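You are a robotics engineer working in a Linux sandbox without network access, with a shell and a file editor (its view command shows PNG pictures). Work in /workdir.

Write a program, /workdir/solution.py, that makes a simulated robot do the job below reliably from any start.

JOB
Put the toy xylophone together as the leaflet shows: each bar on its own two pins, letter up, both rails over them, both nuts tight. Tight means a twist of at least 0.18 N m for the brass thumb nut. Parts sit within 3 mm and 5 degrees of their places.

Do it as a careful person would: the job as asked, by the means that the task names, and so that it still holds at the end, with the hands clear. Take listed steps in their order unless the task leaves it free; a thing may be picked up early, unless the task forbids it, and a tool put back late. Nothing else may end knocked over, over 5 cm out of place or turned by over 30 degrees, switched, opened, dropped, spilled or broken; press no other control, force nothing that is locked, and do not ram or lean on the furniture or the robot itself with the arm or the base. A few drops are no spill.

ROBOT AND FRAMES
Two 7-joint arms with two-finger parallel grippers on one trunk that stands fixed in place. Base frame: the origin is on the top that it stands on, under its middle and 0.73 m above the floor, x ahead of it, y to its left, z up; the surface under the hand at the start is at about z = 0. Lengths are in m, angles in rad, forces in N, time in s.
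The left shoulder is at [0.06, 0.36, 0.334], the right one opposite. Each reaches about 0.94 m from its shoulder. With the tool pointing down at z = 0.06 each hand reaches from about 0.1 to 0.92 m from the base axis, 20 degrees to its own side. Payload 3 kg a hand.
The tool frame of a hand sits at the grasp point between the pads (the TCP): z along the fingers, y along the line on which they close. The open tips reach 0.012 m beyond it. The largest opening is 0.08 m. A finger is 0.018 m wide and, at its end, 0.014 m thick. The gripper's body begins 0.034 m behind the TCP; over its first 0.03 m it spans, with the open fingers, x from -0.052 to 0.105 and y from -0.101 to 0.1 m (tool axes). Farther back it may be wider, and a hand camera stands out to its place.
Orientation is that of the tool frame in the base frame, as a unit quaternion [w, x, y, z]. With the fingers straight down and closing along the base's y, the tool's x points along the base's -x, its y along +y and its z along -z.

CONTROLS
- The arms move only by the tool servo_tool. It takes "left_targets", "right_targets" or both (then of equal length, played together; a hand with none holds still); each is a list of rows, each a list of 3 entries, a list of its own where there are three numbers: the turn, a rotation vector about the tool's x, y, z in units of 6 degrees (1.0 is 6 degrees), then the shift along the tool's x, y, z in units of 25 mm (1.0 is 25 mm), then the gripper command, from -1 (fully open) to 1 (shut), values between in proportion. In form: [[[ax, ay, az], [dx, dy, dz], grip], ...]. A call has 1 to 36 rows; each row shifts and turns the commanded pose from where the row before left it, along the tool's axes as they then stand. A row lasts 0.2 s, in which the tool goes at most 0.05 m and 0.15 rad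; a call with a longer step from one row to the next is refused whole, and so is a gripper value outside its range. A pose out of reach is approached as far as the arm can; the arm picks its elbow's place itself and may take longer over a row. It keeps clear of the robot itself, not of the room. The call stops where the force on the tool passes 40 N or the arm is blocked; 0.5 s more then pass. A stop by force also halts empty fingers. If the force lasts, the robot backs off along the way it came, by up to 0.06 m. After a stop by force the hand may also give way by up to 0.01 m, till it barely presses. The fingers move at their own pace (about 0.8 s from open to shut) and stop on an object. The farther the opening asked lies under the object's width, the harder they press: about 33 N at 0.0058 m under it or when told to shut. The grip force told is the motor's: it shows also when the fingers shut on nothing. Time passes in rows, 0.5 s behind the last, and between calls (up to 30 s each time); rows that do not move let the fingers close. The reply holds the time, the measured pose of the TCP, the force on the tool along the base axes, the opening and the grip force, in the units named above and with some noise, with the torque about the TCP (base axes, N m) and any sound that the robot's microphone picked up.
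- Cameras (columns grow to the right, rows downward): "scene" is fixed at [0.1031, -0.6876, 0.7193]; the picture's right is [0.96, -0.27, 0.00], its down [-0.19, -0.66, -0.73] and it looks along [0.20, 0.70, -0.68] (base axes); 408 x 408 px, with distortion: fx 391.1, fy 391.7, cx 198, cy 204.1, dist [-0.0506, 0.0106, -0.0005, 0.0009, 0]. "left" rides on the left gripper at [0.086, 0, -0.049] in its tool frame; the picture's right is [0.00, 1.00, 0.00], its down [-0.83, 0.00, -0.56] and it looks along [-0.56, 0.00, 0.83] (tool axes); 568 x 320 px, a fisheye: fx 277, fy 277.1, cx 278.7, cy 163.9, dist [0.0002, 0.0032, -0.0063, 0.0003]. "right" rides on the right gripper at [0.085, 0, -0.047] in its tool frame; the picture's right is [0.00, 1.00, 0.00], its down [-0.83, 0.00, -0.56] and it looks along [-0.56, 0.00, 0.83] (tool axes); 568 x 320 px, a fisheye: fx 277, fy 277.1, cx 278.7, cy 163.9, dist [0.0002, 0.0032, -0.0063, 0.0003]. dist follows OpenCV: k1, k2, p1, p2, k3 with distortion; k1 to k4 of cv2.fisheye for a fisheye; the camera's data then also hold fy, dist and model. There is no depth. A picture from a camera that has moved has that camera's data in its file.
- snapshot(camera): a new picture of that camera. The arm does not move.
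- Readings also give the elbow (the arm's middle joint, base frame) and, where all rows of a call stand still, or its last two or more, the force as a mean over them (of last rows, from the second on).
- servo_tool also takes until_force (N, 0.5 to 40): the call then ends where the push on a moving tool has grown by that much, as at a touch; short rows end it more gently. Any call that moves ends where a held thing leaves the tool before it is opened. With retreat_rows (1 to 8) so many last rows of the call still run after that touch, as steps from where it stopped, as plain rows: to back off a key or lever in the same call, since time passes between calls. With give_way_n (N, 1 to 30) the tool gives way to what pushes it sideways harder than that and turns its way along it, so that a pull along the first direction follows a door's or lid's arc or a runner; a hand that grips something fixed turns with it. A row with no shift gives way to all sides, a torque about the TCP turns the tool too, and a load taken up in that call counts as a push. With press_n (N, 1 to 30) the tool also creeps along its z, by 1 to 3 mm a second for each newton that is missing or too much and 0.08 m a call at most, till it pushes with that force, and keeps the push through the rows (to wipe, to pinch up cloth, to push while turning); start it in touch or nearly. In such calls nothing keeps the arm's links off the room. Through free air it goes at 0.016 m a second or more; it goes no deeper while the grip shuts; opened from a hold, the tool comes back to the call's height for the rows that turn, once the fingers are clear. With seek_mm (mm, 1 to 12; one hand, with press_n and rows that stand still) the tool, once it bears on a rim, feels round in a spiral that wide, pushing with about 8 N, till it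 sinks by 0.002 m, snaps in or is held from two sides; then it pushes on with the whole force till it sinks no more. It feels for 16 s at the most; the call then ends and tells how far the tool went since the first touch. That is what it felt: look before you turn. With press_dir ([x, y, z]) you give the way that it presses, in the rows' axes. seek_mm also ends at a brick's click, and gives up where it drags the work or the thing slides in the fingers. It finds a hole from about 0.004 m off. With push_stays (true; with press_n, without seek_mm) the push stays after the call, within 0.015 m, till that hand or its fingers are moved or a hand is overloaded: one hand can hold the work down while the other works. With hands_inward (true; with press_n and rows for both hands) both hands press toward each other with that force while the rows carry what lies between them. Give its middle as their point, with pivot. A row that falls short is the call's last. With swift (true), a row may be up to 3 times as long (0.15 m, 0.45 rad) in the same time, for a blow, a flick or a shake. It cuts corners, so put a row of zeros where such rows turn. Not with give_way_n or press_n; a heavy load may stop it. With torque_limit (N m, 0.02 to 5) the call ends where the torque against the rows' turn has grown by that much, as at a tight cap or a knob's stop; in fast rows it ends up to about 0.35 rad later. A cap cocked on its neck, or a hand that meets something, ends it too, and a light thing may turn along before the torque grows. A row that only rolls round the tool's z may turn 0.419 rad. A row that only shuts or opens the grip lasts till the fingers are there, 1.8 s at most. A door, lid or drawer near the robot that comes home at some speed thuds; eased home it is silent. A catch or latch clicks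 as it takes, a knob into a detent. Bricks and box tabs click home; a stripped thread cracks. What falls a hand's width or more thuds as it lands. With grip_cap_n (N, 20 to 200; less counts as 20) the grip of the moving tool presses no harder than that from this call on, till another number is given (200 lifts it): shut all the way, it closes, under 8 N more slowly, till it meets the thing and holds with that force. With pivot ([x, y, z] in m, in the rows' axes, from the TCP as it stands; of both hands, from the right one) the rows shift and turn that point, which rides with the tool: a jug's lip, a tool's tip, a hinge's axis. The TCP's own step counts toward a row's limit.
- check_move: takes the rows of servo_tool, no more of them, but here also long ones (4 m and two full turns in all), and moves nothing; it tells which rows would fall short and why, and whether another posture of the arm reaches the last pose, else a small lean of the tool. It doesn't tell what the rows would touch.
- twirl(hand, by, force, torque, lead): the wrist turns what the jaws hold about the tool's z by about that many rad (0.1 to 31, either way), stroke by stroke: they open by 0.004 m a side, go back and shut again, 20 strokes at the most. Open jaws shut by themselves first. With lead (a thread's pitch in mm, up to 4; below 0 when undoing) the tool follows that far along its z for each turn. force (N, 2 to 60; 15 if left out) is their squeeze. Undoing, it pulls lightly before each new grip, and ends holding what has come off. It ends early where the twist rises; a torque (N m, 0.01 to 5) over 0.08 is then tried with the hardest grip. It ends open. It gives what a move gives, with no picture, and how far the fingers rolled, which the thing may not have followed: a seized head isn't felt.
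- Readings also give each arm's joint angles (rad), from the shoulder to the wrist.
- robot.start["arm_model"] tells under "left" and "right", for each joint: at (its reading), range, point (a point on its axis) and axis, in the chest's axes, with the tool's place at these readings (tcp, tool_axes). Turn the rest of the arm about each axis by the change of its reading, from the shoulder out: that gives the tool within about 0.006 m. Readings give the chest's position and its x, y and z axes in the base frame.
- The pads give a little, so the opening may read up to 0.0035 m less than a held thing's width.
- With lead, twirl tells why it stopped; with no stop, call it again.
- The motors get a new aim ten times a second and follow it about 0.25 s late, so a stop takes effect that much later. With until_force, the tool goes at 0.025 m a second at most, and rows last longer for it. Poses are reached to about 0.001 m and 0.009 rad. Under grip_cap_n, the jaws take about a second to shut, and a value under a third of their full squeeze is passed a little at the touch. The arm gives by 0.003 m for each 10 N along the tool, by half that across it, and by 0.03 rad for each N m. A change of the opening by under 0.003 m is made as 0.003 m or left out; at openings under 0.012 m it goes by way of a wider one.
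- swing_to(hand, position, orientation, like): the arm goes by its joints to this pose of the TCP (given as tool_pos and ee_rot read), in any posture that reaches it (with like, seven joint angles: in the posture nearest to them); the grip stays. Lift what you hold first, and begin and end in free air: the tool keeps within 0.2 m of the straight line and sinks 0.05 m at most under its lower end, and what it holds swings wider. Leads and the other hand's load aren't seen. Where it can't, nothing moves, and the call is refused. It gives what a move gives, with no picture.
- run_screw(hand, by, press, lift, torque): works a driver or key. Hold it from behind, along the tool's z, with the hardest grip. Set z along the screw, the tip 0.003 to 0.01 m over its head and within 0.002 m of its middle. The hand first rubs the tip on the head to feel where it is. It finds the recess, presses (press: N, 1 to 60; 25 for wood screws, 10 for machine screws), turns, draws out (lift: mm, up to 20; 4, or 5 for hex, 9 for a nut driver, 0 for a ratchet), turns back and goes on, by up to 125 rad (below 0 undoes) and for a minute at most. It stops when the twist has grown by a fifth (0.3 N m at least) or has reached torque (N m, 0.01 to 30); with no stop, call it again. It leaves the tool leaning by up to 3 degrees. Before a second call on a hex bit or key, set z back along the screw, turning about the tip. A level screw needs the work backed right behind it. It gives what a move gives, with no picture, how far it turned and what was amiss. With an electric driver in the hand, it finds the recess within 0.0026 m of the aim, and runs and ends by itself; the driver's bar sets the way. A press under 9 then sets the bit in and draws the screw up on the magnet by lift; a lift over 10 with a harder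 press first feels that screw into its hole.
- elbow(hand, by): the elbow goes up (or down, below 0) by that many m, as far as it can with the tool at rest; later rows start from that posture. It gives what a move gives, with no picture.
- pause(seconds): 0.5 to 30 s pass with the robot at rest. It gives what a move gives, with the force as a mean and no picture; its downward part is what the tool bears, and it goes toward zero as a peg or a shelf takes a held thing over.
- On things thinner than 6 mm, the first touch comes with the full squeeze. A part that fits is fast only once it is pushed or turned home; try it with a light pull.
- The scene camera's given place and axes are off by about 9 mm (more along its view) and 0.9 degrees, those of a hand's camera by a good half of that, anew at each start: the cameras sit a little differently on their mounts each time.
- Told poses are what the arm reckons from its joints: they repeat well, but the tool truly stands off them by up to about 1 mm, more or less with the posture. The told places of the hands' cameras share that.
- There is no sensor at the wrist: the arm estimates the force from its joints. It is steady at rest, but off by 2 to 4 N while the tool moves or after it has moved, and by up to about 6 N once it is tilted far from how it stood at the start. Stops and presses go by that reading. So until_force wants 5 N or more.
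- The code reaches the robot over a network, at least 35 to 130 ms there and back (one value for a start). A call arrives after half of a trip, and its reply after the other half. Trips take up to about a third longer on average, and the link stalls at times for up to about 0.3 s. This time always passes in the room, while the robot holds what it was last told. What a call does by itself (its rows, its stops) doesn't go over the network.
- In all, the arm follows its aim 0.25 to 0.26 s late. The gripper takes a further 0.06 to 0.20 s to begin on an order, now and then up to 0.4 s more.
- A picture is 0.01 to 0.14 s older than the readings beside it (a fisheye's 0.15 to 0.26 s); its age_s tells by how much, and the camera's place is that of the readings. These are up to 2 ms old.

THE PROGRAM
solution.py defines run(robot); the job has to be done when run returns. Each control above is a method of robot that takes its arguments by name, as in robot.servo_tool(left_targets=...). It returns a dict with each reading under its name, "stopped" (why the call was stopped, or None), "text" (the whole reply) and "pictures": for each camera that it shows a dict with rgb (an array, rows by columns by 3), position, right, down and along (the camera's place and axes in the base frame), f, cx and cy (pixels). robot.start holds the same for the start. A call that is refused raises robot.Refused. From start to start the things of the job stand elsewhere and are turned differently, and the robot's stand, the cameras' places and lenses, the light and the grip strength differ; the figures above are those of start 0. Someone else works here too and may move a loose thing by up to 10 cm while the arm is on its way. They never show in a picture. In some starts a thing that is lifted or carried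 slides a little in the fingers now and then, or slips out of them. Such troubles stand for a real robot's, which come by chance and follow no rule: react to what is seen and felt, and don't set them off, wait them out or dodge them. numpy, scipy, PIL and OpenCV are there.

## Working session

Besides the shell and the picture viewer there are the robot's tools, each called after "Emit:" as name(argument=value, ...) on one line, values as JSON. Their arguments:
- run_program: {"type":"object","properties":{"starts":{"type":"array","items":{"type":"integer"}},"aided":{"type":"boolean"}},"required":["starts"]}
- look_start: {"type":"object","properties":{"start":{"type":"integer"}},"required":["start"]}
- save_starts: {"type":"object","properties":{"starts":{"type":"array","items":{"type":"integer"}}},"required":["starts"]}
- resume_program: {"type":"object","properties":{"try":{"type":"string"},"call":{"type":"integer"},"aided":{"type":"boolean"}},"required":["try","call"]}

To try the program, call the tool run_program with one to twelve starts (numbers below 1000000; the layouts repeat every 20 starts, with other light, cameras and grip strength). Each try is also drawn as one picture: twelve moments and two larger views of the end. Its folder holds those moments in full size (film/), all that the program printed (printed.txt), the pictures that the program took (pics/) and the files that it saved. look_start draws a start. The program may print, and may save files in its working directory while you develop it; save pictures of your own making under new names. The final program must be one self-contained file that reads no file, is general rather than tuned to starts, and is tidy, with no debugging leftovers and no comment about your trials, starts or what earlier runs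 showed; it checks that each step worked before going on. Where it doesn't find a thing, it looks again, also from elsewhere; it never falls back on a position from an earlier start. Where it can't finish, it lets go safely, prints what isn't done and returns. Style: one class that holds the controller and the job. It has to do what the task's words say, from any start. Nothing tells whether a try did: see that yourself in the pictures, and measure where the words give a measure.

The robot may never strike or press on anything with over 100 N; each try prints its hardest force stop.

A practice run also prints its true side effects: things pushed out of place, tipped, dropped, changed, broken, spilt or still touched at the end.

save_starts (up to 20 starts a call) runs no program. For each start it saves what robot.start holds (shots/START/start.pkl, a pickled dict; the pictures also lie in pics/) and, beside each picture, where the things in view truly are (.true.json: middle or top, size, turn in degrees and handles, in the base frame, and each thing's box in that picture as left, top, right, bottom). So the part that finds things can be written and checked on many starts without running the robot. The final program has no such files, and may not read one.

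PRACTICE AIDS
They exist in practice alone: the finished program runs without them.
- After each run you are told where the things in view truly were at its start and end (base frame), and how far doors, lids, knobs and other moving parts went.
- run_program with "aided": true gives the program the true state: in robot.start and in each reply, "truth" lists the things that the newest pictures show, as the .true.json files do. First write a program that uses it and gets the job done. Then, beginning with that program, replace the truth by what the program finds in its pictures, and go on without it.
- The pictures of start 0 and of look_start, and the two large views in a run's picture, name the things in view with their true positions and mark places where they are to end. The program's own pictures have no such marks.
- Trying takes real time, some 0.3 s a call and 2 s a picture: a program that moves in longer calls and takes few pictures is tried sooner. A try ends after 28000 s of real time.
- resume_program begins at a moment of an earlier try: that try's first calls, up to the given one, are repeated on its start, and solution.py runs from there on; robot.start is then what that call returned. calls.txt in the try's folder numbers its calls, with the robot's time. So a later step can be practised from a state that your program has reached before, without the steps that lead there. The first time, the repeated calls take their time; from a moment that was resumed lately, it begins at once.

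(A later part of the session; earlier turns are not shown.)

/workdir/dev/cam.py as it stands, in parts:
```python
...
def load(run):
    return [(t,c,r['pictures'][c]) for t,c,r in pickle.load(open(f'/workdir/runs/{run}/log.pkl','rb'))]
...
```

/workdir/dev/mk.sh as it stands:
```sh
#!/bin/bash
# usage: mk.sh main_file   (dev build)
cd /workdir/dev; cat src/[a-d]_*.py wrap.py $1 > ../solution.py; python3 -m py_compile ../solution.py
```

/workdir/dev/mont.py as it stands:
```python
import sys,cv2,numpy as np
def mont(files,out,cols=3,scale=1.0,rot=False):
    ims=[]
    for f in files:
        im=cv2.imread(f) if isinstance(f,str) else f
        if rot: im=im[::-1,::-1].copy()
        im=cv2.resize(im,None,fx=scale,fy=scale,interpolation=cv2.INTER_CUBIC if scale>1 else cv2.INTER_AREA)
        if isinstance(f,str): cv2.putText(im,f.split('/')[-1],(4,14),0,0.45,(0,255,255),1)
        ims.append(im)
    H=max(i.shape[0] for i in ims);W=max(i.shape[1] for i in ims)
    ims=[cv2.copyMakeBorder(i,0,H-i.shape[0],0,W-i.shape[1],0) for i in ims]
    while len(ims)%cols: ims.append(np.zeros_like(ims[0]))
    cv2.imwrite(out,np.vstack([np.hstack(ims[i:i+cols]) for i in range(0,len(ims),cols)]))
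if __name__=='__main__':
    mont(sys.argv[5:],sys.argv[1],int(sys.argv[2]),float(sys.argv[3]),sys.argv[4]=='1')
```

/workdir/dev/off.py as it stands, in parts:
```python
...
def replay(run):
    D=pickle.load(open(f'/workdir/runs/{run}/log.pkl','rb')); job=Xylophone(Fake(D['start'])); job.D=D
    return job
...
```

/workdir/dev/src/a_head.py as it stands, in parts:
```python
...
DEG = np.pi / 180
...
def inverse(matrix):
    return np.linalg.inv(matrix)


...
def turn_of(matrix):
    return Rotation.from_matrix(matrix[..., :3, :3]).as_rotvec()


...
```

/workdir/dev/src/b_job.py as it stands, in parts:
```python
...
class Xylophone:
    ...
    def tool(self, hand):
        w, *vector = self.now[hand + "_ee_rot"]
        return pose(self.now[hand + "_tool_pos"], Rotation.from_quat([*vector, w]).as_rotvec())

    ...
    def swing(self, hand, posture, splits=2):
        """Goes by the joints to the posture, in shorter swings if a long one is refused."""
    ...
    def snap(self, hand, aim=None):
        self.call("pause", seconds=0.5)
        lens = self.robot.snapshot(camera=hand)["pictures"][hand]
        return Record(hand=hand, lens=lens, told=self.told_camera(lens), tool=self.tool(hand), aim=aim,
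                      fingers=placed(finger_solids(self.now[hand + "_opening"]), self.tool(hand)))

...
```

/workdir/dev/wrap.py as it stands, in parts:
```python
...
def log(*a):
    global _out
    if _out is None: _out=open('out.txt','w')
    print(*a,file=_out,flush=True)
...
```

View /tmp/a.png

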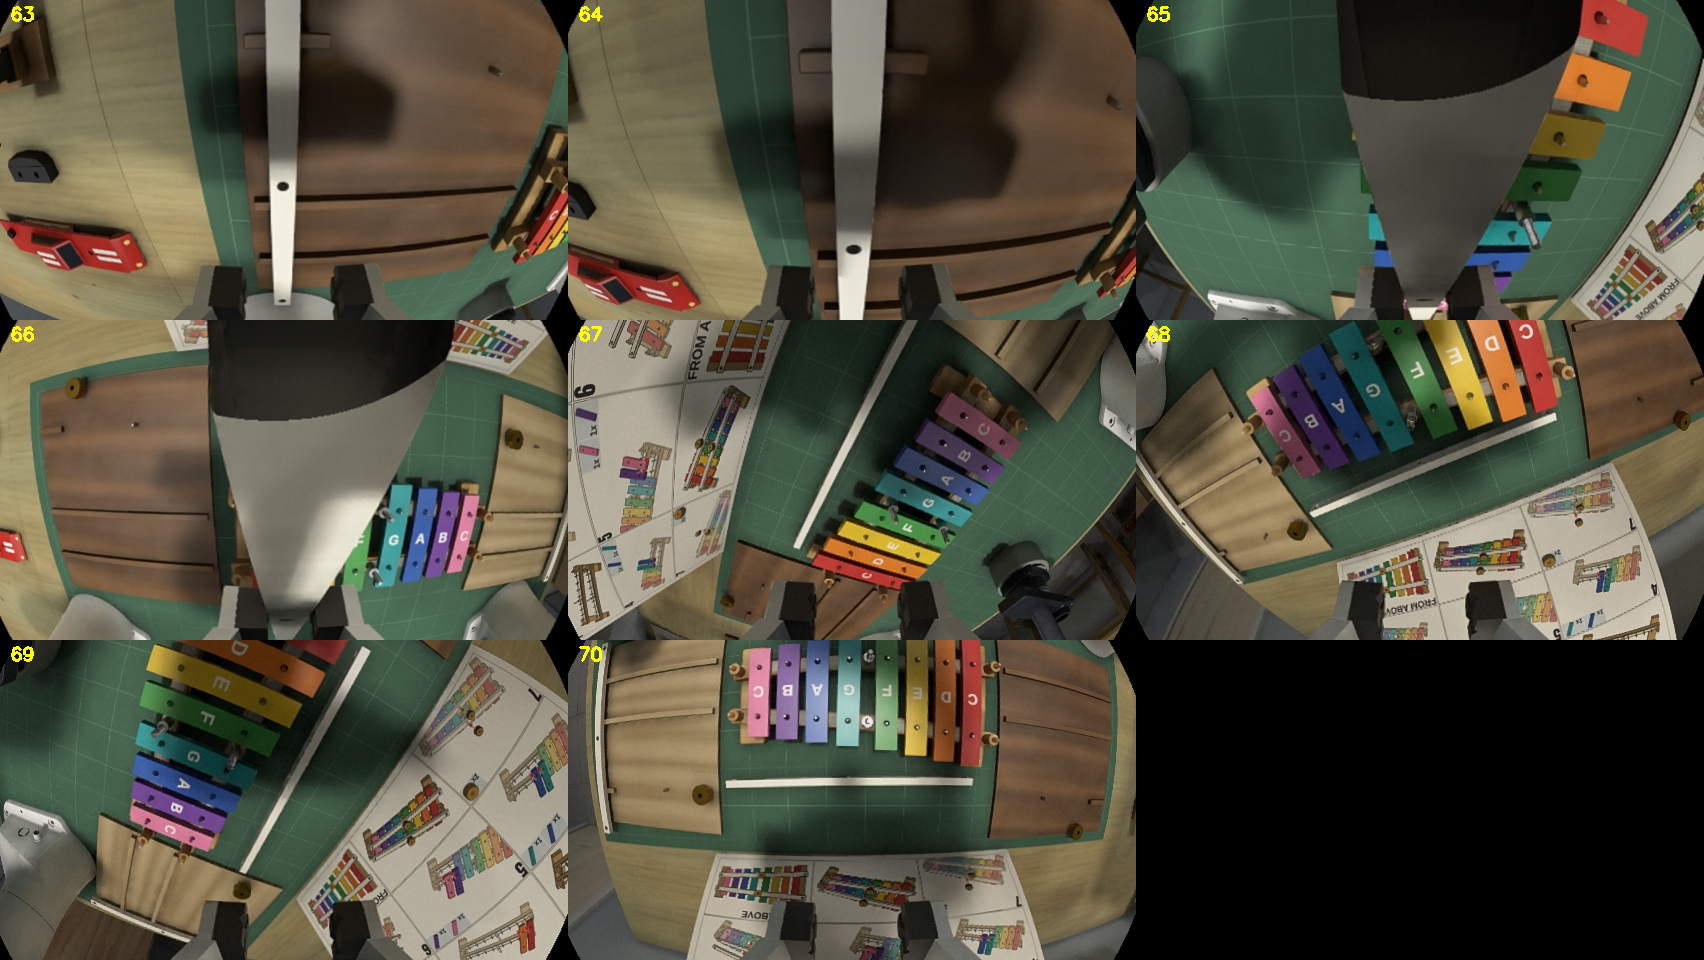

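```bash
cd /workdir/dev; grep -n " 68[0-9]\.[0-9] s\| 69[0-4]\.[0-9] s" ../runs/027_start12/calls.txt; grep -n " 9[01][0-9]\.[0-9] s" ../runs/027_start1/calls.txt;  sed -n 590,620p ../runs/027_start1/out.txt | grep -v "TRUTH\|MOVED keeper" | cut -c1-190
```

```text
407:407 680.3 s servo_tool
408:408 682.5 s servo_tool
409:409 686.4 s swing_to
410:410 687.6 s swing_to
411:411 688.8 s swing_to
412:412 690.3 s swing_to
413:413 691.5 s swing_to
414:414 693.0 s swing_to
415:415 694.1 s pause
416:416 694.2 s snapshot
534:534 900.8 s swing_to
535:535 902.8 s swing_to
536:536 904.9 s swing_to
537:537 906.6 s swing_to
538:538 907.6 s servo_tool
539:539 908.6 s pause
540:540 908.7 s snapshot
541:541 910.3 s servo_tool
542:542 911.4 s pause
543:543 911.4 s snapshot
544:544 913.9 s servo_tool
545:545 915.1 s servo_tool
546:546 917.2 s servo_tool
  >pick keeper rail t=883.4 n=565
     travel right 0 [ 317.8 -393.8  114.9] q [-1.3  0.3  1.3  2.7  2.5 -0.5 -2.6] risk [1.1] calls 4 cpu 3.2
     fit#286 v94 keeper rail 0.96 [ 296.2 -393.6   19.8] r[-0.   0.   1.6] d [0.4 0.5 0.2] r[-0.   0.1 -0. ] 
     slide True [ 318.1 -393.    64.8] err [-0.7 -0.2 -0.2] [0.11, 0.0, 0.02] F [0.0, -0.2, 0.9] op 0.03 q [-0.8  0.3  0.9  2.7  2.2 -0.3 -2.2]
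     fit#287 v95 keeper rail 0.87 [ 296.5 -393.4   19.8] r[-0.  -0.   1.6] d [ 0.3  0.1 -0. ] r[-0. -0. -0.] 
     slide True [ 318.4 -392.8   29.8] err [-0.5 -0.3  0.2] [0.11, 0.0, 0.05] F [0.3, -0.9, 0.3] op 0.03 q [-0.4  0.4  0.6  2.7  2.  -0.2 -1.9]
     slide True [ 317.9 -393.2  115. ] err [ 1.   0.2 -0.8] [-0.12, 0.11, -0.11] F [0.7, -0.4, -1.0] op 0.0151 q [-1.2  0.3  1.3  2.7  2.5 -0.5 -2.6]
  <pick right
  >place right keeper rail t=917.2 n=578
    >line_up right keeper rail t=917.2 n=578
       travel right 1 [299.7  33.3 115. ] q [-0.8 -0.6  1.9  2.5  1.   0.7 -1.2] risk [0.2] calls 7 cpu 2.3
       fit#288 v96 keeper rail 0.00 [298.7  11.  105.1] r[-0.4 -0.1 88.8] d [-0.   0.1 -0.1] r[-0.   0.1  0.1] 
       fit#289 v96 keeper rail 0.44 [298.7  11.  105.1] r[-0.4 -0.1 88.8] d [ 0.   0.1 -0.1] r[-0.   0.1  0.1] 
       fit#290 v96 keeper rail 0.47 [298.5   9.6 109.1] r[-8.7  8.3 88.1] d [-0.   0.3 -0. ] r[-0.   0.7 -0.3] 
       fit#291 v96 keeper rail 0.58 [299.1  13.2 100.4] r[ 7.7 -8.5 88.7] d [ 0.  -0.2 -1.1] r[-0.  -0.5  0.2] 
       fit#292 v96 frame 0.87 [260.6   9.1  -0.2] r[ -0.   -0.1 -89.8] d [ 0.8 -2.9 -0.2] r[ 0.  -0.1 -1.2] 
       slide True [296.5  31.4  99.2] err [-0.1 -0.5 -0.5] [0.21, 0.42, -0.96] F [-0.3, -0.7, 0.9] op 0.0151 q [-0.8 -0.7  1.9  2.4  0.8  0.9 -1. ]
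      MOVED xylophone frame (array([0.3, 0. , 0. ]), -90.0) [0.257, 0.008, 0.035] -91.0 0
       fit#293 v97 keeper rail 0.86 [294.4   7.2  86. ] r[ 4.6 -4.4 86.1] d [-1.8  0.2 -1.9] r[-0.1 -5.6  0.3] 
    <line_up None
    >set_down right t=932.0 n=590
       slide True [296.2  31.  120.9] err [-0.4 -0.1  0.2] [-0.0, 0.0, -0.0] F [-0.5, 0.1, -1.3] op 0.0151 q [-0.8 -0.7  1.9  2.4  0.8  0.9 -1. ]
       travel right 0 [343.6 -59.2 224.5] q [-0.8 -0.9  1.4  2.4  1.   1.5  0. ] risk [0.1] calls 3 cpu 1.2
```

```bash
cd /workdir/dev; cat > m9.py <<'E'
RESUME='027_start12'
def main(job):
    hand='left'; S=[s for s in job.D['swings'] if 435<s[0]<443]; S.pop(3)
    def rep(tag):
        job.snap(hand); t=job.tool(hand)
        r=min((x for x in job.robot.truth if 'rail' in x['name']),key=lambda x:np.linalg.norm(np.array(x['centre'])-t[:3,3]))
        f=[x['centre'] for x in job.robot.truth if 'frame' in x['name']]
        print(tag,(t[:3,3]*1000).round(),'pitch',round(np.degrees(np.arcsin(t[2,0])),1),'roll',round(np.degrees(np.arcsin(t[2,1])),1),r['centre'],r['tilt'],r['foot_top_z'],f,job.now[hand+'_opening'],job.now[hand+'_wrist_force'])
    rep('start')
    for n,h,q0,q,q1,l,room in S:
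        for k in (1,2,3):
            ok=job.swing(hand,q0+(q1-q0)*k/3,0); rep(f'{n}.{k} {int(ok)}')
E
./mk.sh m9.py
```

```text
(no output)
```

Emit:
resume_program(try="027_start12", call=408, aided=true)

```text
start 12: the program ran to its end; ended at 715 s after 56 calls; force stops 0; side effects: xylo rail1 is still touched; picture: runs/028_start12/film.png
truly, at the start (base frame, m): xylophone frame middle [0.26, -0.039, 0.035], turned -89.0 degrees; blue tone bar middle [0.242, 0.16, 0.021], turned -90.0 degrees; red tone bar middle [0.242, 0.21, 0.021], turned -90.0 degrees; pink tone bar middle [0.242, 0.26, 0.021], turned -90.0 degrees; yellow tone bar middle [0.242, 0.31, 0.021], turned -90.0 degrees; keeper rail middle [0.299, 0.36, 0.021], turned 0.0 degrees; green tone bar middle [0.234, -0.248, 0.021], turned -93.0 degrees; purple tone bar middle [0.231, -0.298, 0.021], turned -93.0 degrees; orange tone bar middle [0.228, -0.348, 0.021], turned -93.0 degrees; teal tone bar middle [0.225, -0.397, 0.021], turned -93.0 degrees; keeper rail middle [0.279, -0.451, 0.021], turned -3.0 degrees; brass thumb nut middle [0.431, 0.303, 0.017], turned 146.0 degrees; brass thumb nut middle [0.373, -0.25, 0.017], turned -151.0 degrees; xylophone leaflet middle [0.556, -0.038, 0.133], turned -89.0 degrees; pale parts board middle [0.28, -0.351, 0.01], turned -93.0 degrees
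truly, at the end (base frame, m): xylophone frame middle [0.258, -0.04, 0.035], turned -91.0 degrees; blue tone bar middle [0.258, -0.093, 0.036], turned -91.0 degrees; red tone bar middle [0.259, 0.079, 0.036], turned -90.0 degrees; pink tone bar middle [0.257, -0.159, 0.036], turned -91.0 degrees; yellow tone bar middle [0.259, 0.013, 0.036], turned -90.0 degrees; keeper rail middle [0.227, -0.035, 0.096], turned 96.0 degrees; green tone bar middle [0.258, -0.019, 0.036], turned -90.0 degrees; purple tone bar middle [0.257, -0.126, 0.036], turned -91.0 degrees; orange tone bar middle [0.26, 0.046, 0.036], turned -90.0 degrees; teal tone bar middle [0.258, -0.06, 0.036], turned -91.0 degrees; keeper rail middle [0.279, -0.451, 0.021], turned -3.0 degrees; brass thumb nut middle [0.431, 0.303, 0.017], turned 146.0 degrees; brass thumb nut middle [0.373, -0.25, 0.017], turned -151.0 degrees; dark parts board middle [0.295, 0.26, 0.01], turned -90.0 degrees; xylophone leaflet middle [0.556, -0.038, 0.133], turned -89.0 degrees; pale parts board middle [0.28, -0.351, 0.01], turned -93.0 degrees
truly, parts that move: window sash turns from 0 (shut) to 80 (open) degrees: 0 at the start, 0 to 0 on the way, 0 at the end
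6.2 1 [341. 293. 123.] pitch 2.3 roll -11.5 [0.335, 0.312, 0.103] 28 [0.033, 0.173] [[0.261, -0.039, 0.035]] 0.0152 [0.5, 0.0, -2.0]
436.3 1 [340. 250. 125.] pitch -2.3 roll -15.7 [0.345, 0.271, 0.107] 26 [0.049, 0.166] [[0.261, -0.039, 0.035]] 0.0152 [-0.7, 0.7, -2.8]
438.1 1 [345. 211. 127.] pitch -0.7 roll -18.2 [0.355, 0.23, 0.109] 28 [0.047, 0.171] [[0.261, -0.039, 0.035]] 0.0152 [0.6, -0.1, -1.8]
438.2 1 [342. 171. 128.] pitch -0.0 roll -19.8 [0.355, 0.187, 0.11] 30 [0.046, 0.173] [[0.261, -0.039, 0.035]] 0.0152 [-0.7, 1.9, -2.3]
438.3 1 [330. 132. 129.] pitch 0.7 roll -20.8 [0.347, 0.144, 0.11] 31 [0.045, 0.175] [[0.261, -0.039, 0.035]] 0.0152 [-1.2, 0.4, 0.1]
439.1 1 [311.  95. 127.] pitch 0.7 roll -20.8 [0.33, 0.104, 0.109] 31 [0.044, 0.174] [[0.261, -0.039, 0.035]] 0.0152 [0.5, 1.3, -1.3]
439.2 1 [284.  62. 124.] pitch 0.9 roll -20.4 [0.305, 0.067, 0.106] 31 [0.04, 0.171] [[0.261, -0.039, 0.035]] 0.0152 [1.8, -0.4, -1.3]
439.3 1 [252.  34. 120.] pitch 1.1 roll -19.0 [0.272, 0.036, 0.101] 31 [0.034, 0.167] [[0.261, -0.039, 0.035]] 0.0152 [1.9, 0.8, -1.0]
440.1 1 [241.   1. 122.] pitch 0.4 roll -18.2 [0.261, -0.002, 0.103] 29 [0.039, 0.168] [[0.261, -0.039, 0.035]] 0.0152 [1.3, 1.7, -2.6]
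440.2 1 [226. -21. 122.] pitch -0.2 roll -15.4 [0.245, -0.029, 0.104] 27 [0.04, 0.168] [[0.261, -0.039, 0.035]] 0.0152 [-0.6, 0.2, -1.8]
440.3 1 [211. -32. 121.] pitch 0.2 roll -11.4 [0.227, -0.044, 0.101] 26 [0.036, 0.167] [[0.261, -0.039, 0.035]] 0.0152 [0.8, 0.7, -2.3]
441.1 1 [217. -30. 122.] pitch -0.3 roll -8.4 [0.232, -0.044, 0.102] 24 [0.038, 0.166] [[0.261, -0.039, 0.035]] 0.0152 [1.4, 2.2, -1.0]
441.2 1 [224. -27. 122.] pitch -0.8 roll -5.9 [0.237, -0.042, 0.103] 23 [0.04, 0.166] [[0.261, -0.039, 0.035]] 0.0152 [0.9, -0.5, -3.0]
441.3 1 [232. -22. 124.] pitch 0.5 roll -3.0 [0.242, -0.038, 0.104] 24 [0.038, 0.17] [[0.261, -0.039, 0.035]] 0.0152 [0.7, -0.4, 0.1]
442.1 1 [230. -20. 122.] pitch -0.4 roll -1.5 [0.239, -0.038, 0.103] 22 [0.041, 0.164] [[0.26, -0.039, 0.035]] 0.0152 [2.2, 0.4, -1.2]
442.2 1 [227. -18. 118.] pitch -0.3 roll -0.9 [0.232, -0.038, 0.099] 21 [0.04, 0.158] [[0.259, -0.04, 0.035]] 0.0152 [-0.3, 1.7, -2.4]
442.3 1 [225. -16. 115.] pitch -0.2 roll 0.1 [0.227, -0.035, 0.096] 21 [0.038, 0.155] [[0.258, -0.04, 0.035]] 0.0152 [3.8, 2.0, -1.1]
done: [] t 714.8 calls 56 pics 19 cpu 1 ['rail 25mm -33deg', 'rail 33mm -33deg', 'rail 42mm -32deg', 'rail 42mm -11deg', 'rail 43mm -12deg', 'rail 44mm -11deg', 'rail 43mm -11deg', 'rail 45mm -11deg']
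```

```bash
cd /workdir/dev; head -4 ../runs/028_start12/printed.txt; python3 - <<'E'
from off import *
job=replay('028_start12'); V=job.D['views']
ims=[cv2.putText(V[i].lens['rgb'][...,::-1].copy(),str(i),(10,20),0,0.6,(0,255,255),2) for i in range(4)]
mont(ims,'/tmp/a.png',2,1)
E
```

```text
start [322. 359. 116.] pitch -0.1 roll -0.1 [0.302, 0.359, 0.096] 23 [0.032, 0.16] [[0.261, -0.039, 0.035]] 0.0152 [1.5, 0.3, -2.5]
436.1 1 [334. 330. 119.] pitch 3.3 roll -5.6 [0.319, 0.341, 0.098] 27 [0.025, 0.171] [[0.261, -0.039, 0.035]] 0.0152 [1.2, 0.8, -1.0]
436.2 1 [341. 293. 123.] pitch 2.3 roll -11.5 [0.335, 0.312, 0.103] 28 [0.033, 0.173] [[0.261, -0.039, 0.035]] 0.0152 [0.5, 0.0, -2.0]
436.3 1 [340. 250. 125.] pitch -2.3 roll -15.7 [0.345, 0.271, 0.107] 26 [0.049, 0.166] [[0.261, -0.039, 0.035]] 0.0152 [-0.7, 0.7, -2.8]
```

View /tmp/a.png

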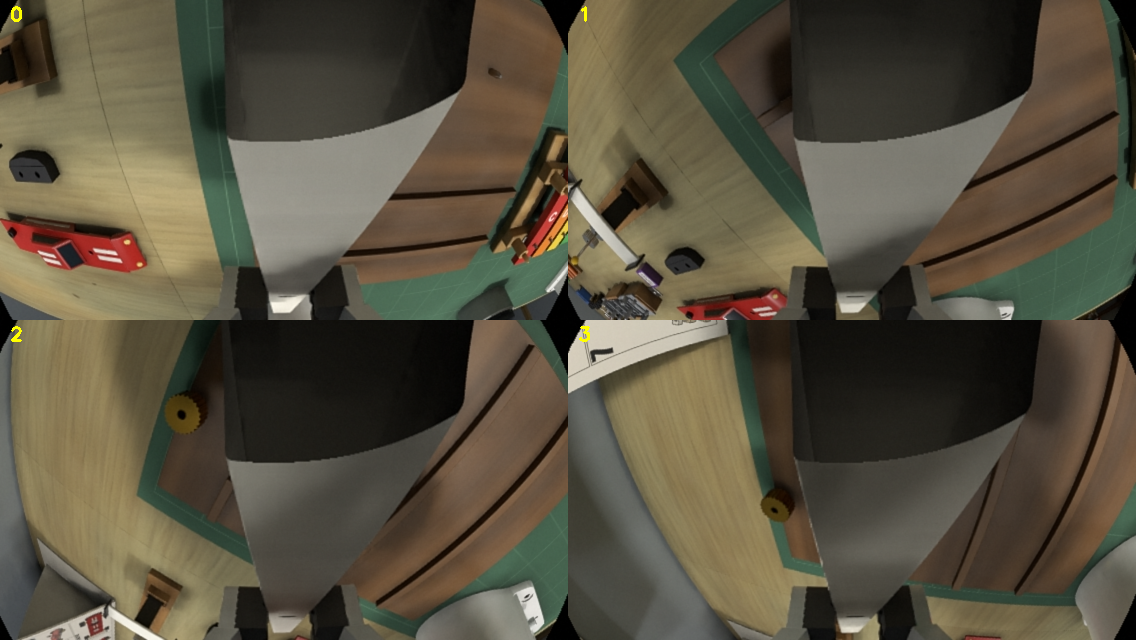

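```bash
cd /workdir/dev; python3 - <<'E'
from off import *
import os
for run in sorted(os.listdir('/workdir/runs')):
    if run[:3] not in ('020','025','026','027'): continue
    D=pickle.load(open(f'/workdir/runs/{run}/log.pkl','rb')); out=[]; n=0
    for f in D['fits']:
        if f['load'] and f['load'][0]==f['name']:
            v=D['views'][f['views'][0]]; a=f['load'][1]; b=inverse(v.tool)@f['after']; n+=1
            d=(b[:3,3]-a[:3,3])*1000; r=turn_of(b@inverse(a))/DEG
            if (np.abs(d).max()>1.6 or np.abs(r).max()>(5 if 'nut' in f['name'] else 2.5)) and f['support']>0.5: out.append(f"{f['name'][:6]} x{a[0,3]*1000:.0f} d{d.round(1)} r{r.round(0)}")
            elif f['support']<0.5: out.append(f"{f['name'][:6]} LOW")
    t=open(f'/workdir/runs/{run}/out.txt').read()
    print(run,n,'outs',t.count('STOP servo_tool stopped in row')and 0 or sum('STOP' in l and 'left the tool' in l for l in t.split('\n')),out[:7])
E
```

```text
020_start11 36 outs 0 []
020_start15 36 outs 0 []
020_start5 36 outs 0 ['purple x0 d[-0.2 -0.3  1.7] r[-0.  0.  0.]', 'pink b x-0 d[1.  0.  2.6] r[ 0. -3. -0.]']
020_start8 6 outs 1 ['orange x-0 d[-1.5  1.6  2.2] r[ 0. -2.  1.]']
025_start0 39 outs 1 ['keeper x-22 d[ 4.  -0.1  1.9] r[-0. -0.  0.]', 'keeper x-19 d[-3.9  0.1 -0.5] r[-0. -3.  0.]']
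025_start1 37 outs 3 ['teal b LOW', 'teal b LOW', 'teal b LOW', 'teal b LOW']
025_start2 36 outs 1 []
025_start3 36 outs 1 ['green  x0 d[1.1 0.  3.4] r[ 0. -0.  0.]', 'teal b x0 d[0.1 0.1 3.4] r[-0.  1.  0.]', 'keeper x22 d[-0.1 -0.   1.6] r[-0. -2.  0.]']
025_start4 36 outs 0 []
025_start6 36 outs 0 []
025_start7 36 outs 1 ['yellow x0 d[-0.3 -0.2  1.7] r[0. 0. 0.]', 'green  x0 d[-0.2  0.4  1.6] r[ 0. -2.  0.]', 'thumb  x0 d[1.7 0.8 1.4] r[0. 1. 0.]']
025_start8 36 outs 1 ['orange x0 d[-1.1  2.   2.1] r[ 0. -1.  1.]', 'yellow x0 d[-1.   0.6  2. ] r[ 0. -2.  0.]', 'purple x0 d[1.9 1.2 1.3] r[ 0. -1.  0.]', 'pink b x-0 d[ 0.5 -0.4  1.9] r[ 0. -2. -0.]', 'keeper x22 d[-0.3 -0.1  1.4] r[ 0. -3.  0.]']
026_start1 28 outs 1 ['red ba x0 d[-0.6 -0.   2. ] r[-0. -2.  0.]', 'teal b x52 d[ 1.1 -0.2 -1.6] r[-0.  0. -0.]', 'teal b LOW', 'keeper LOW']
026_start10 36 outs 0 []
026_start12 36 outs 3 ['orange x-51 d[-1.8  1.  -0.3] r[-0.  3.  1.]', 'teal b x52 d[2.  0.9 2.6] r[-0. -3.  0.]', 'teal b LOW', 'teal b LOW']
026_start9 36 outs 0 []
027_start1 33 outs 1 ['teal b LOW', 'purple x-0 d[0.4 0.7 1.8] r[ 0. -2.  0.]', 'keeper x-22 d[2.4 1.1 1.3] r[0. 0. 0.]', 'keeper LOW', 'keeper LOW', 'keeper LOW', 'keeper x22 d[-2.3 -0.2  4.8] r[  0. -11.  -0.]']
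027_start12 29 outs 0 ['orange x-51 d[-1.2  0.9 -0.4] r[0. 3. 0.]', 'keeper LOW', 'keeper LOW', 'keeper LOW', 'keeper LOW', 'keeper x-22 d[ 4.9 -0.3  7.3] r[-0. 21. -1.]']
027_start13 36 outs 0 []
027_start14 36 outs 0 ['teal b x-0 d[ 2.   0.3 -0.6] r[0. 0. 0.]']
027_start16 36 outs 0 ['orange x0 d[0.2 0.3 1.9] r[ 0. -4.  0.]', 'orange x0 d[0.2 0.1 2.1] r[0. 3. 0.]', 'green  x0 d[-0.   0.1  3.9] r[ 0.  0. -0.]']
027_start17 36 outs 3 ['red ba x0 d[-2.1  0.1 -0.6] r[-0.  1.  0.]', 'teal b x0 d[-0.7  0.8  1.8] r[ 0. -4. -0.]', 'teal b x-1 d[ 0.2 -0.2  1.7] r[0. 3. 0.]', 'pink b x0 d[-1.7 -0.1 -1.2] r[-0. -0. -0.]', 'keeper x22 d[1.2 0.2 2. ] r[ 0. -3. -0.]']
027_start18 36 outs 0 []
027_start19 36 outs 1 []
```

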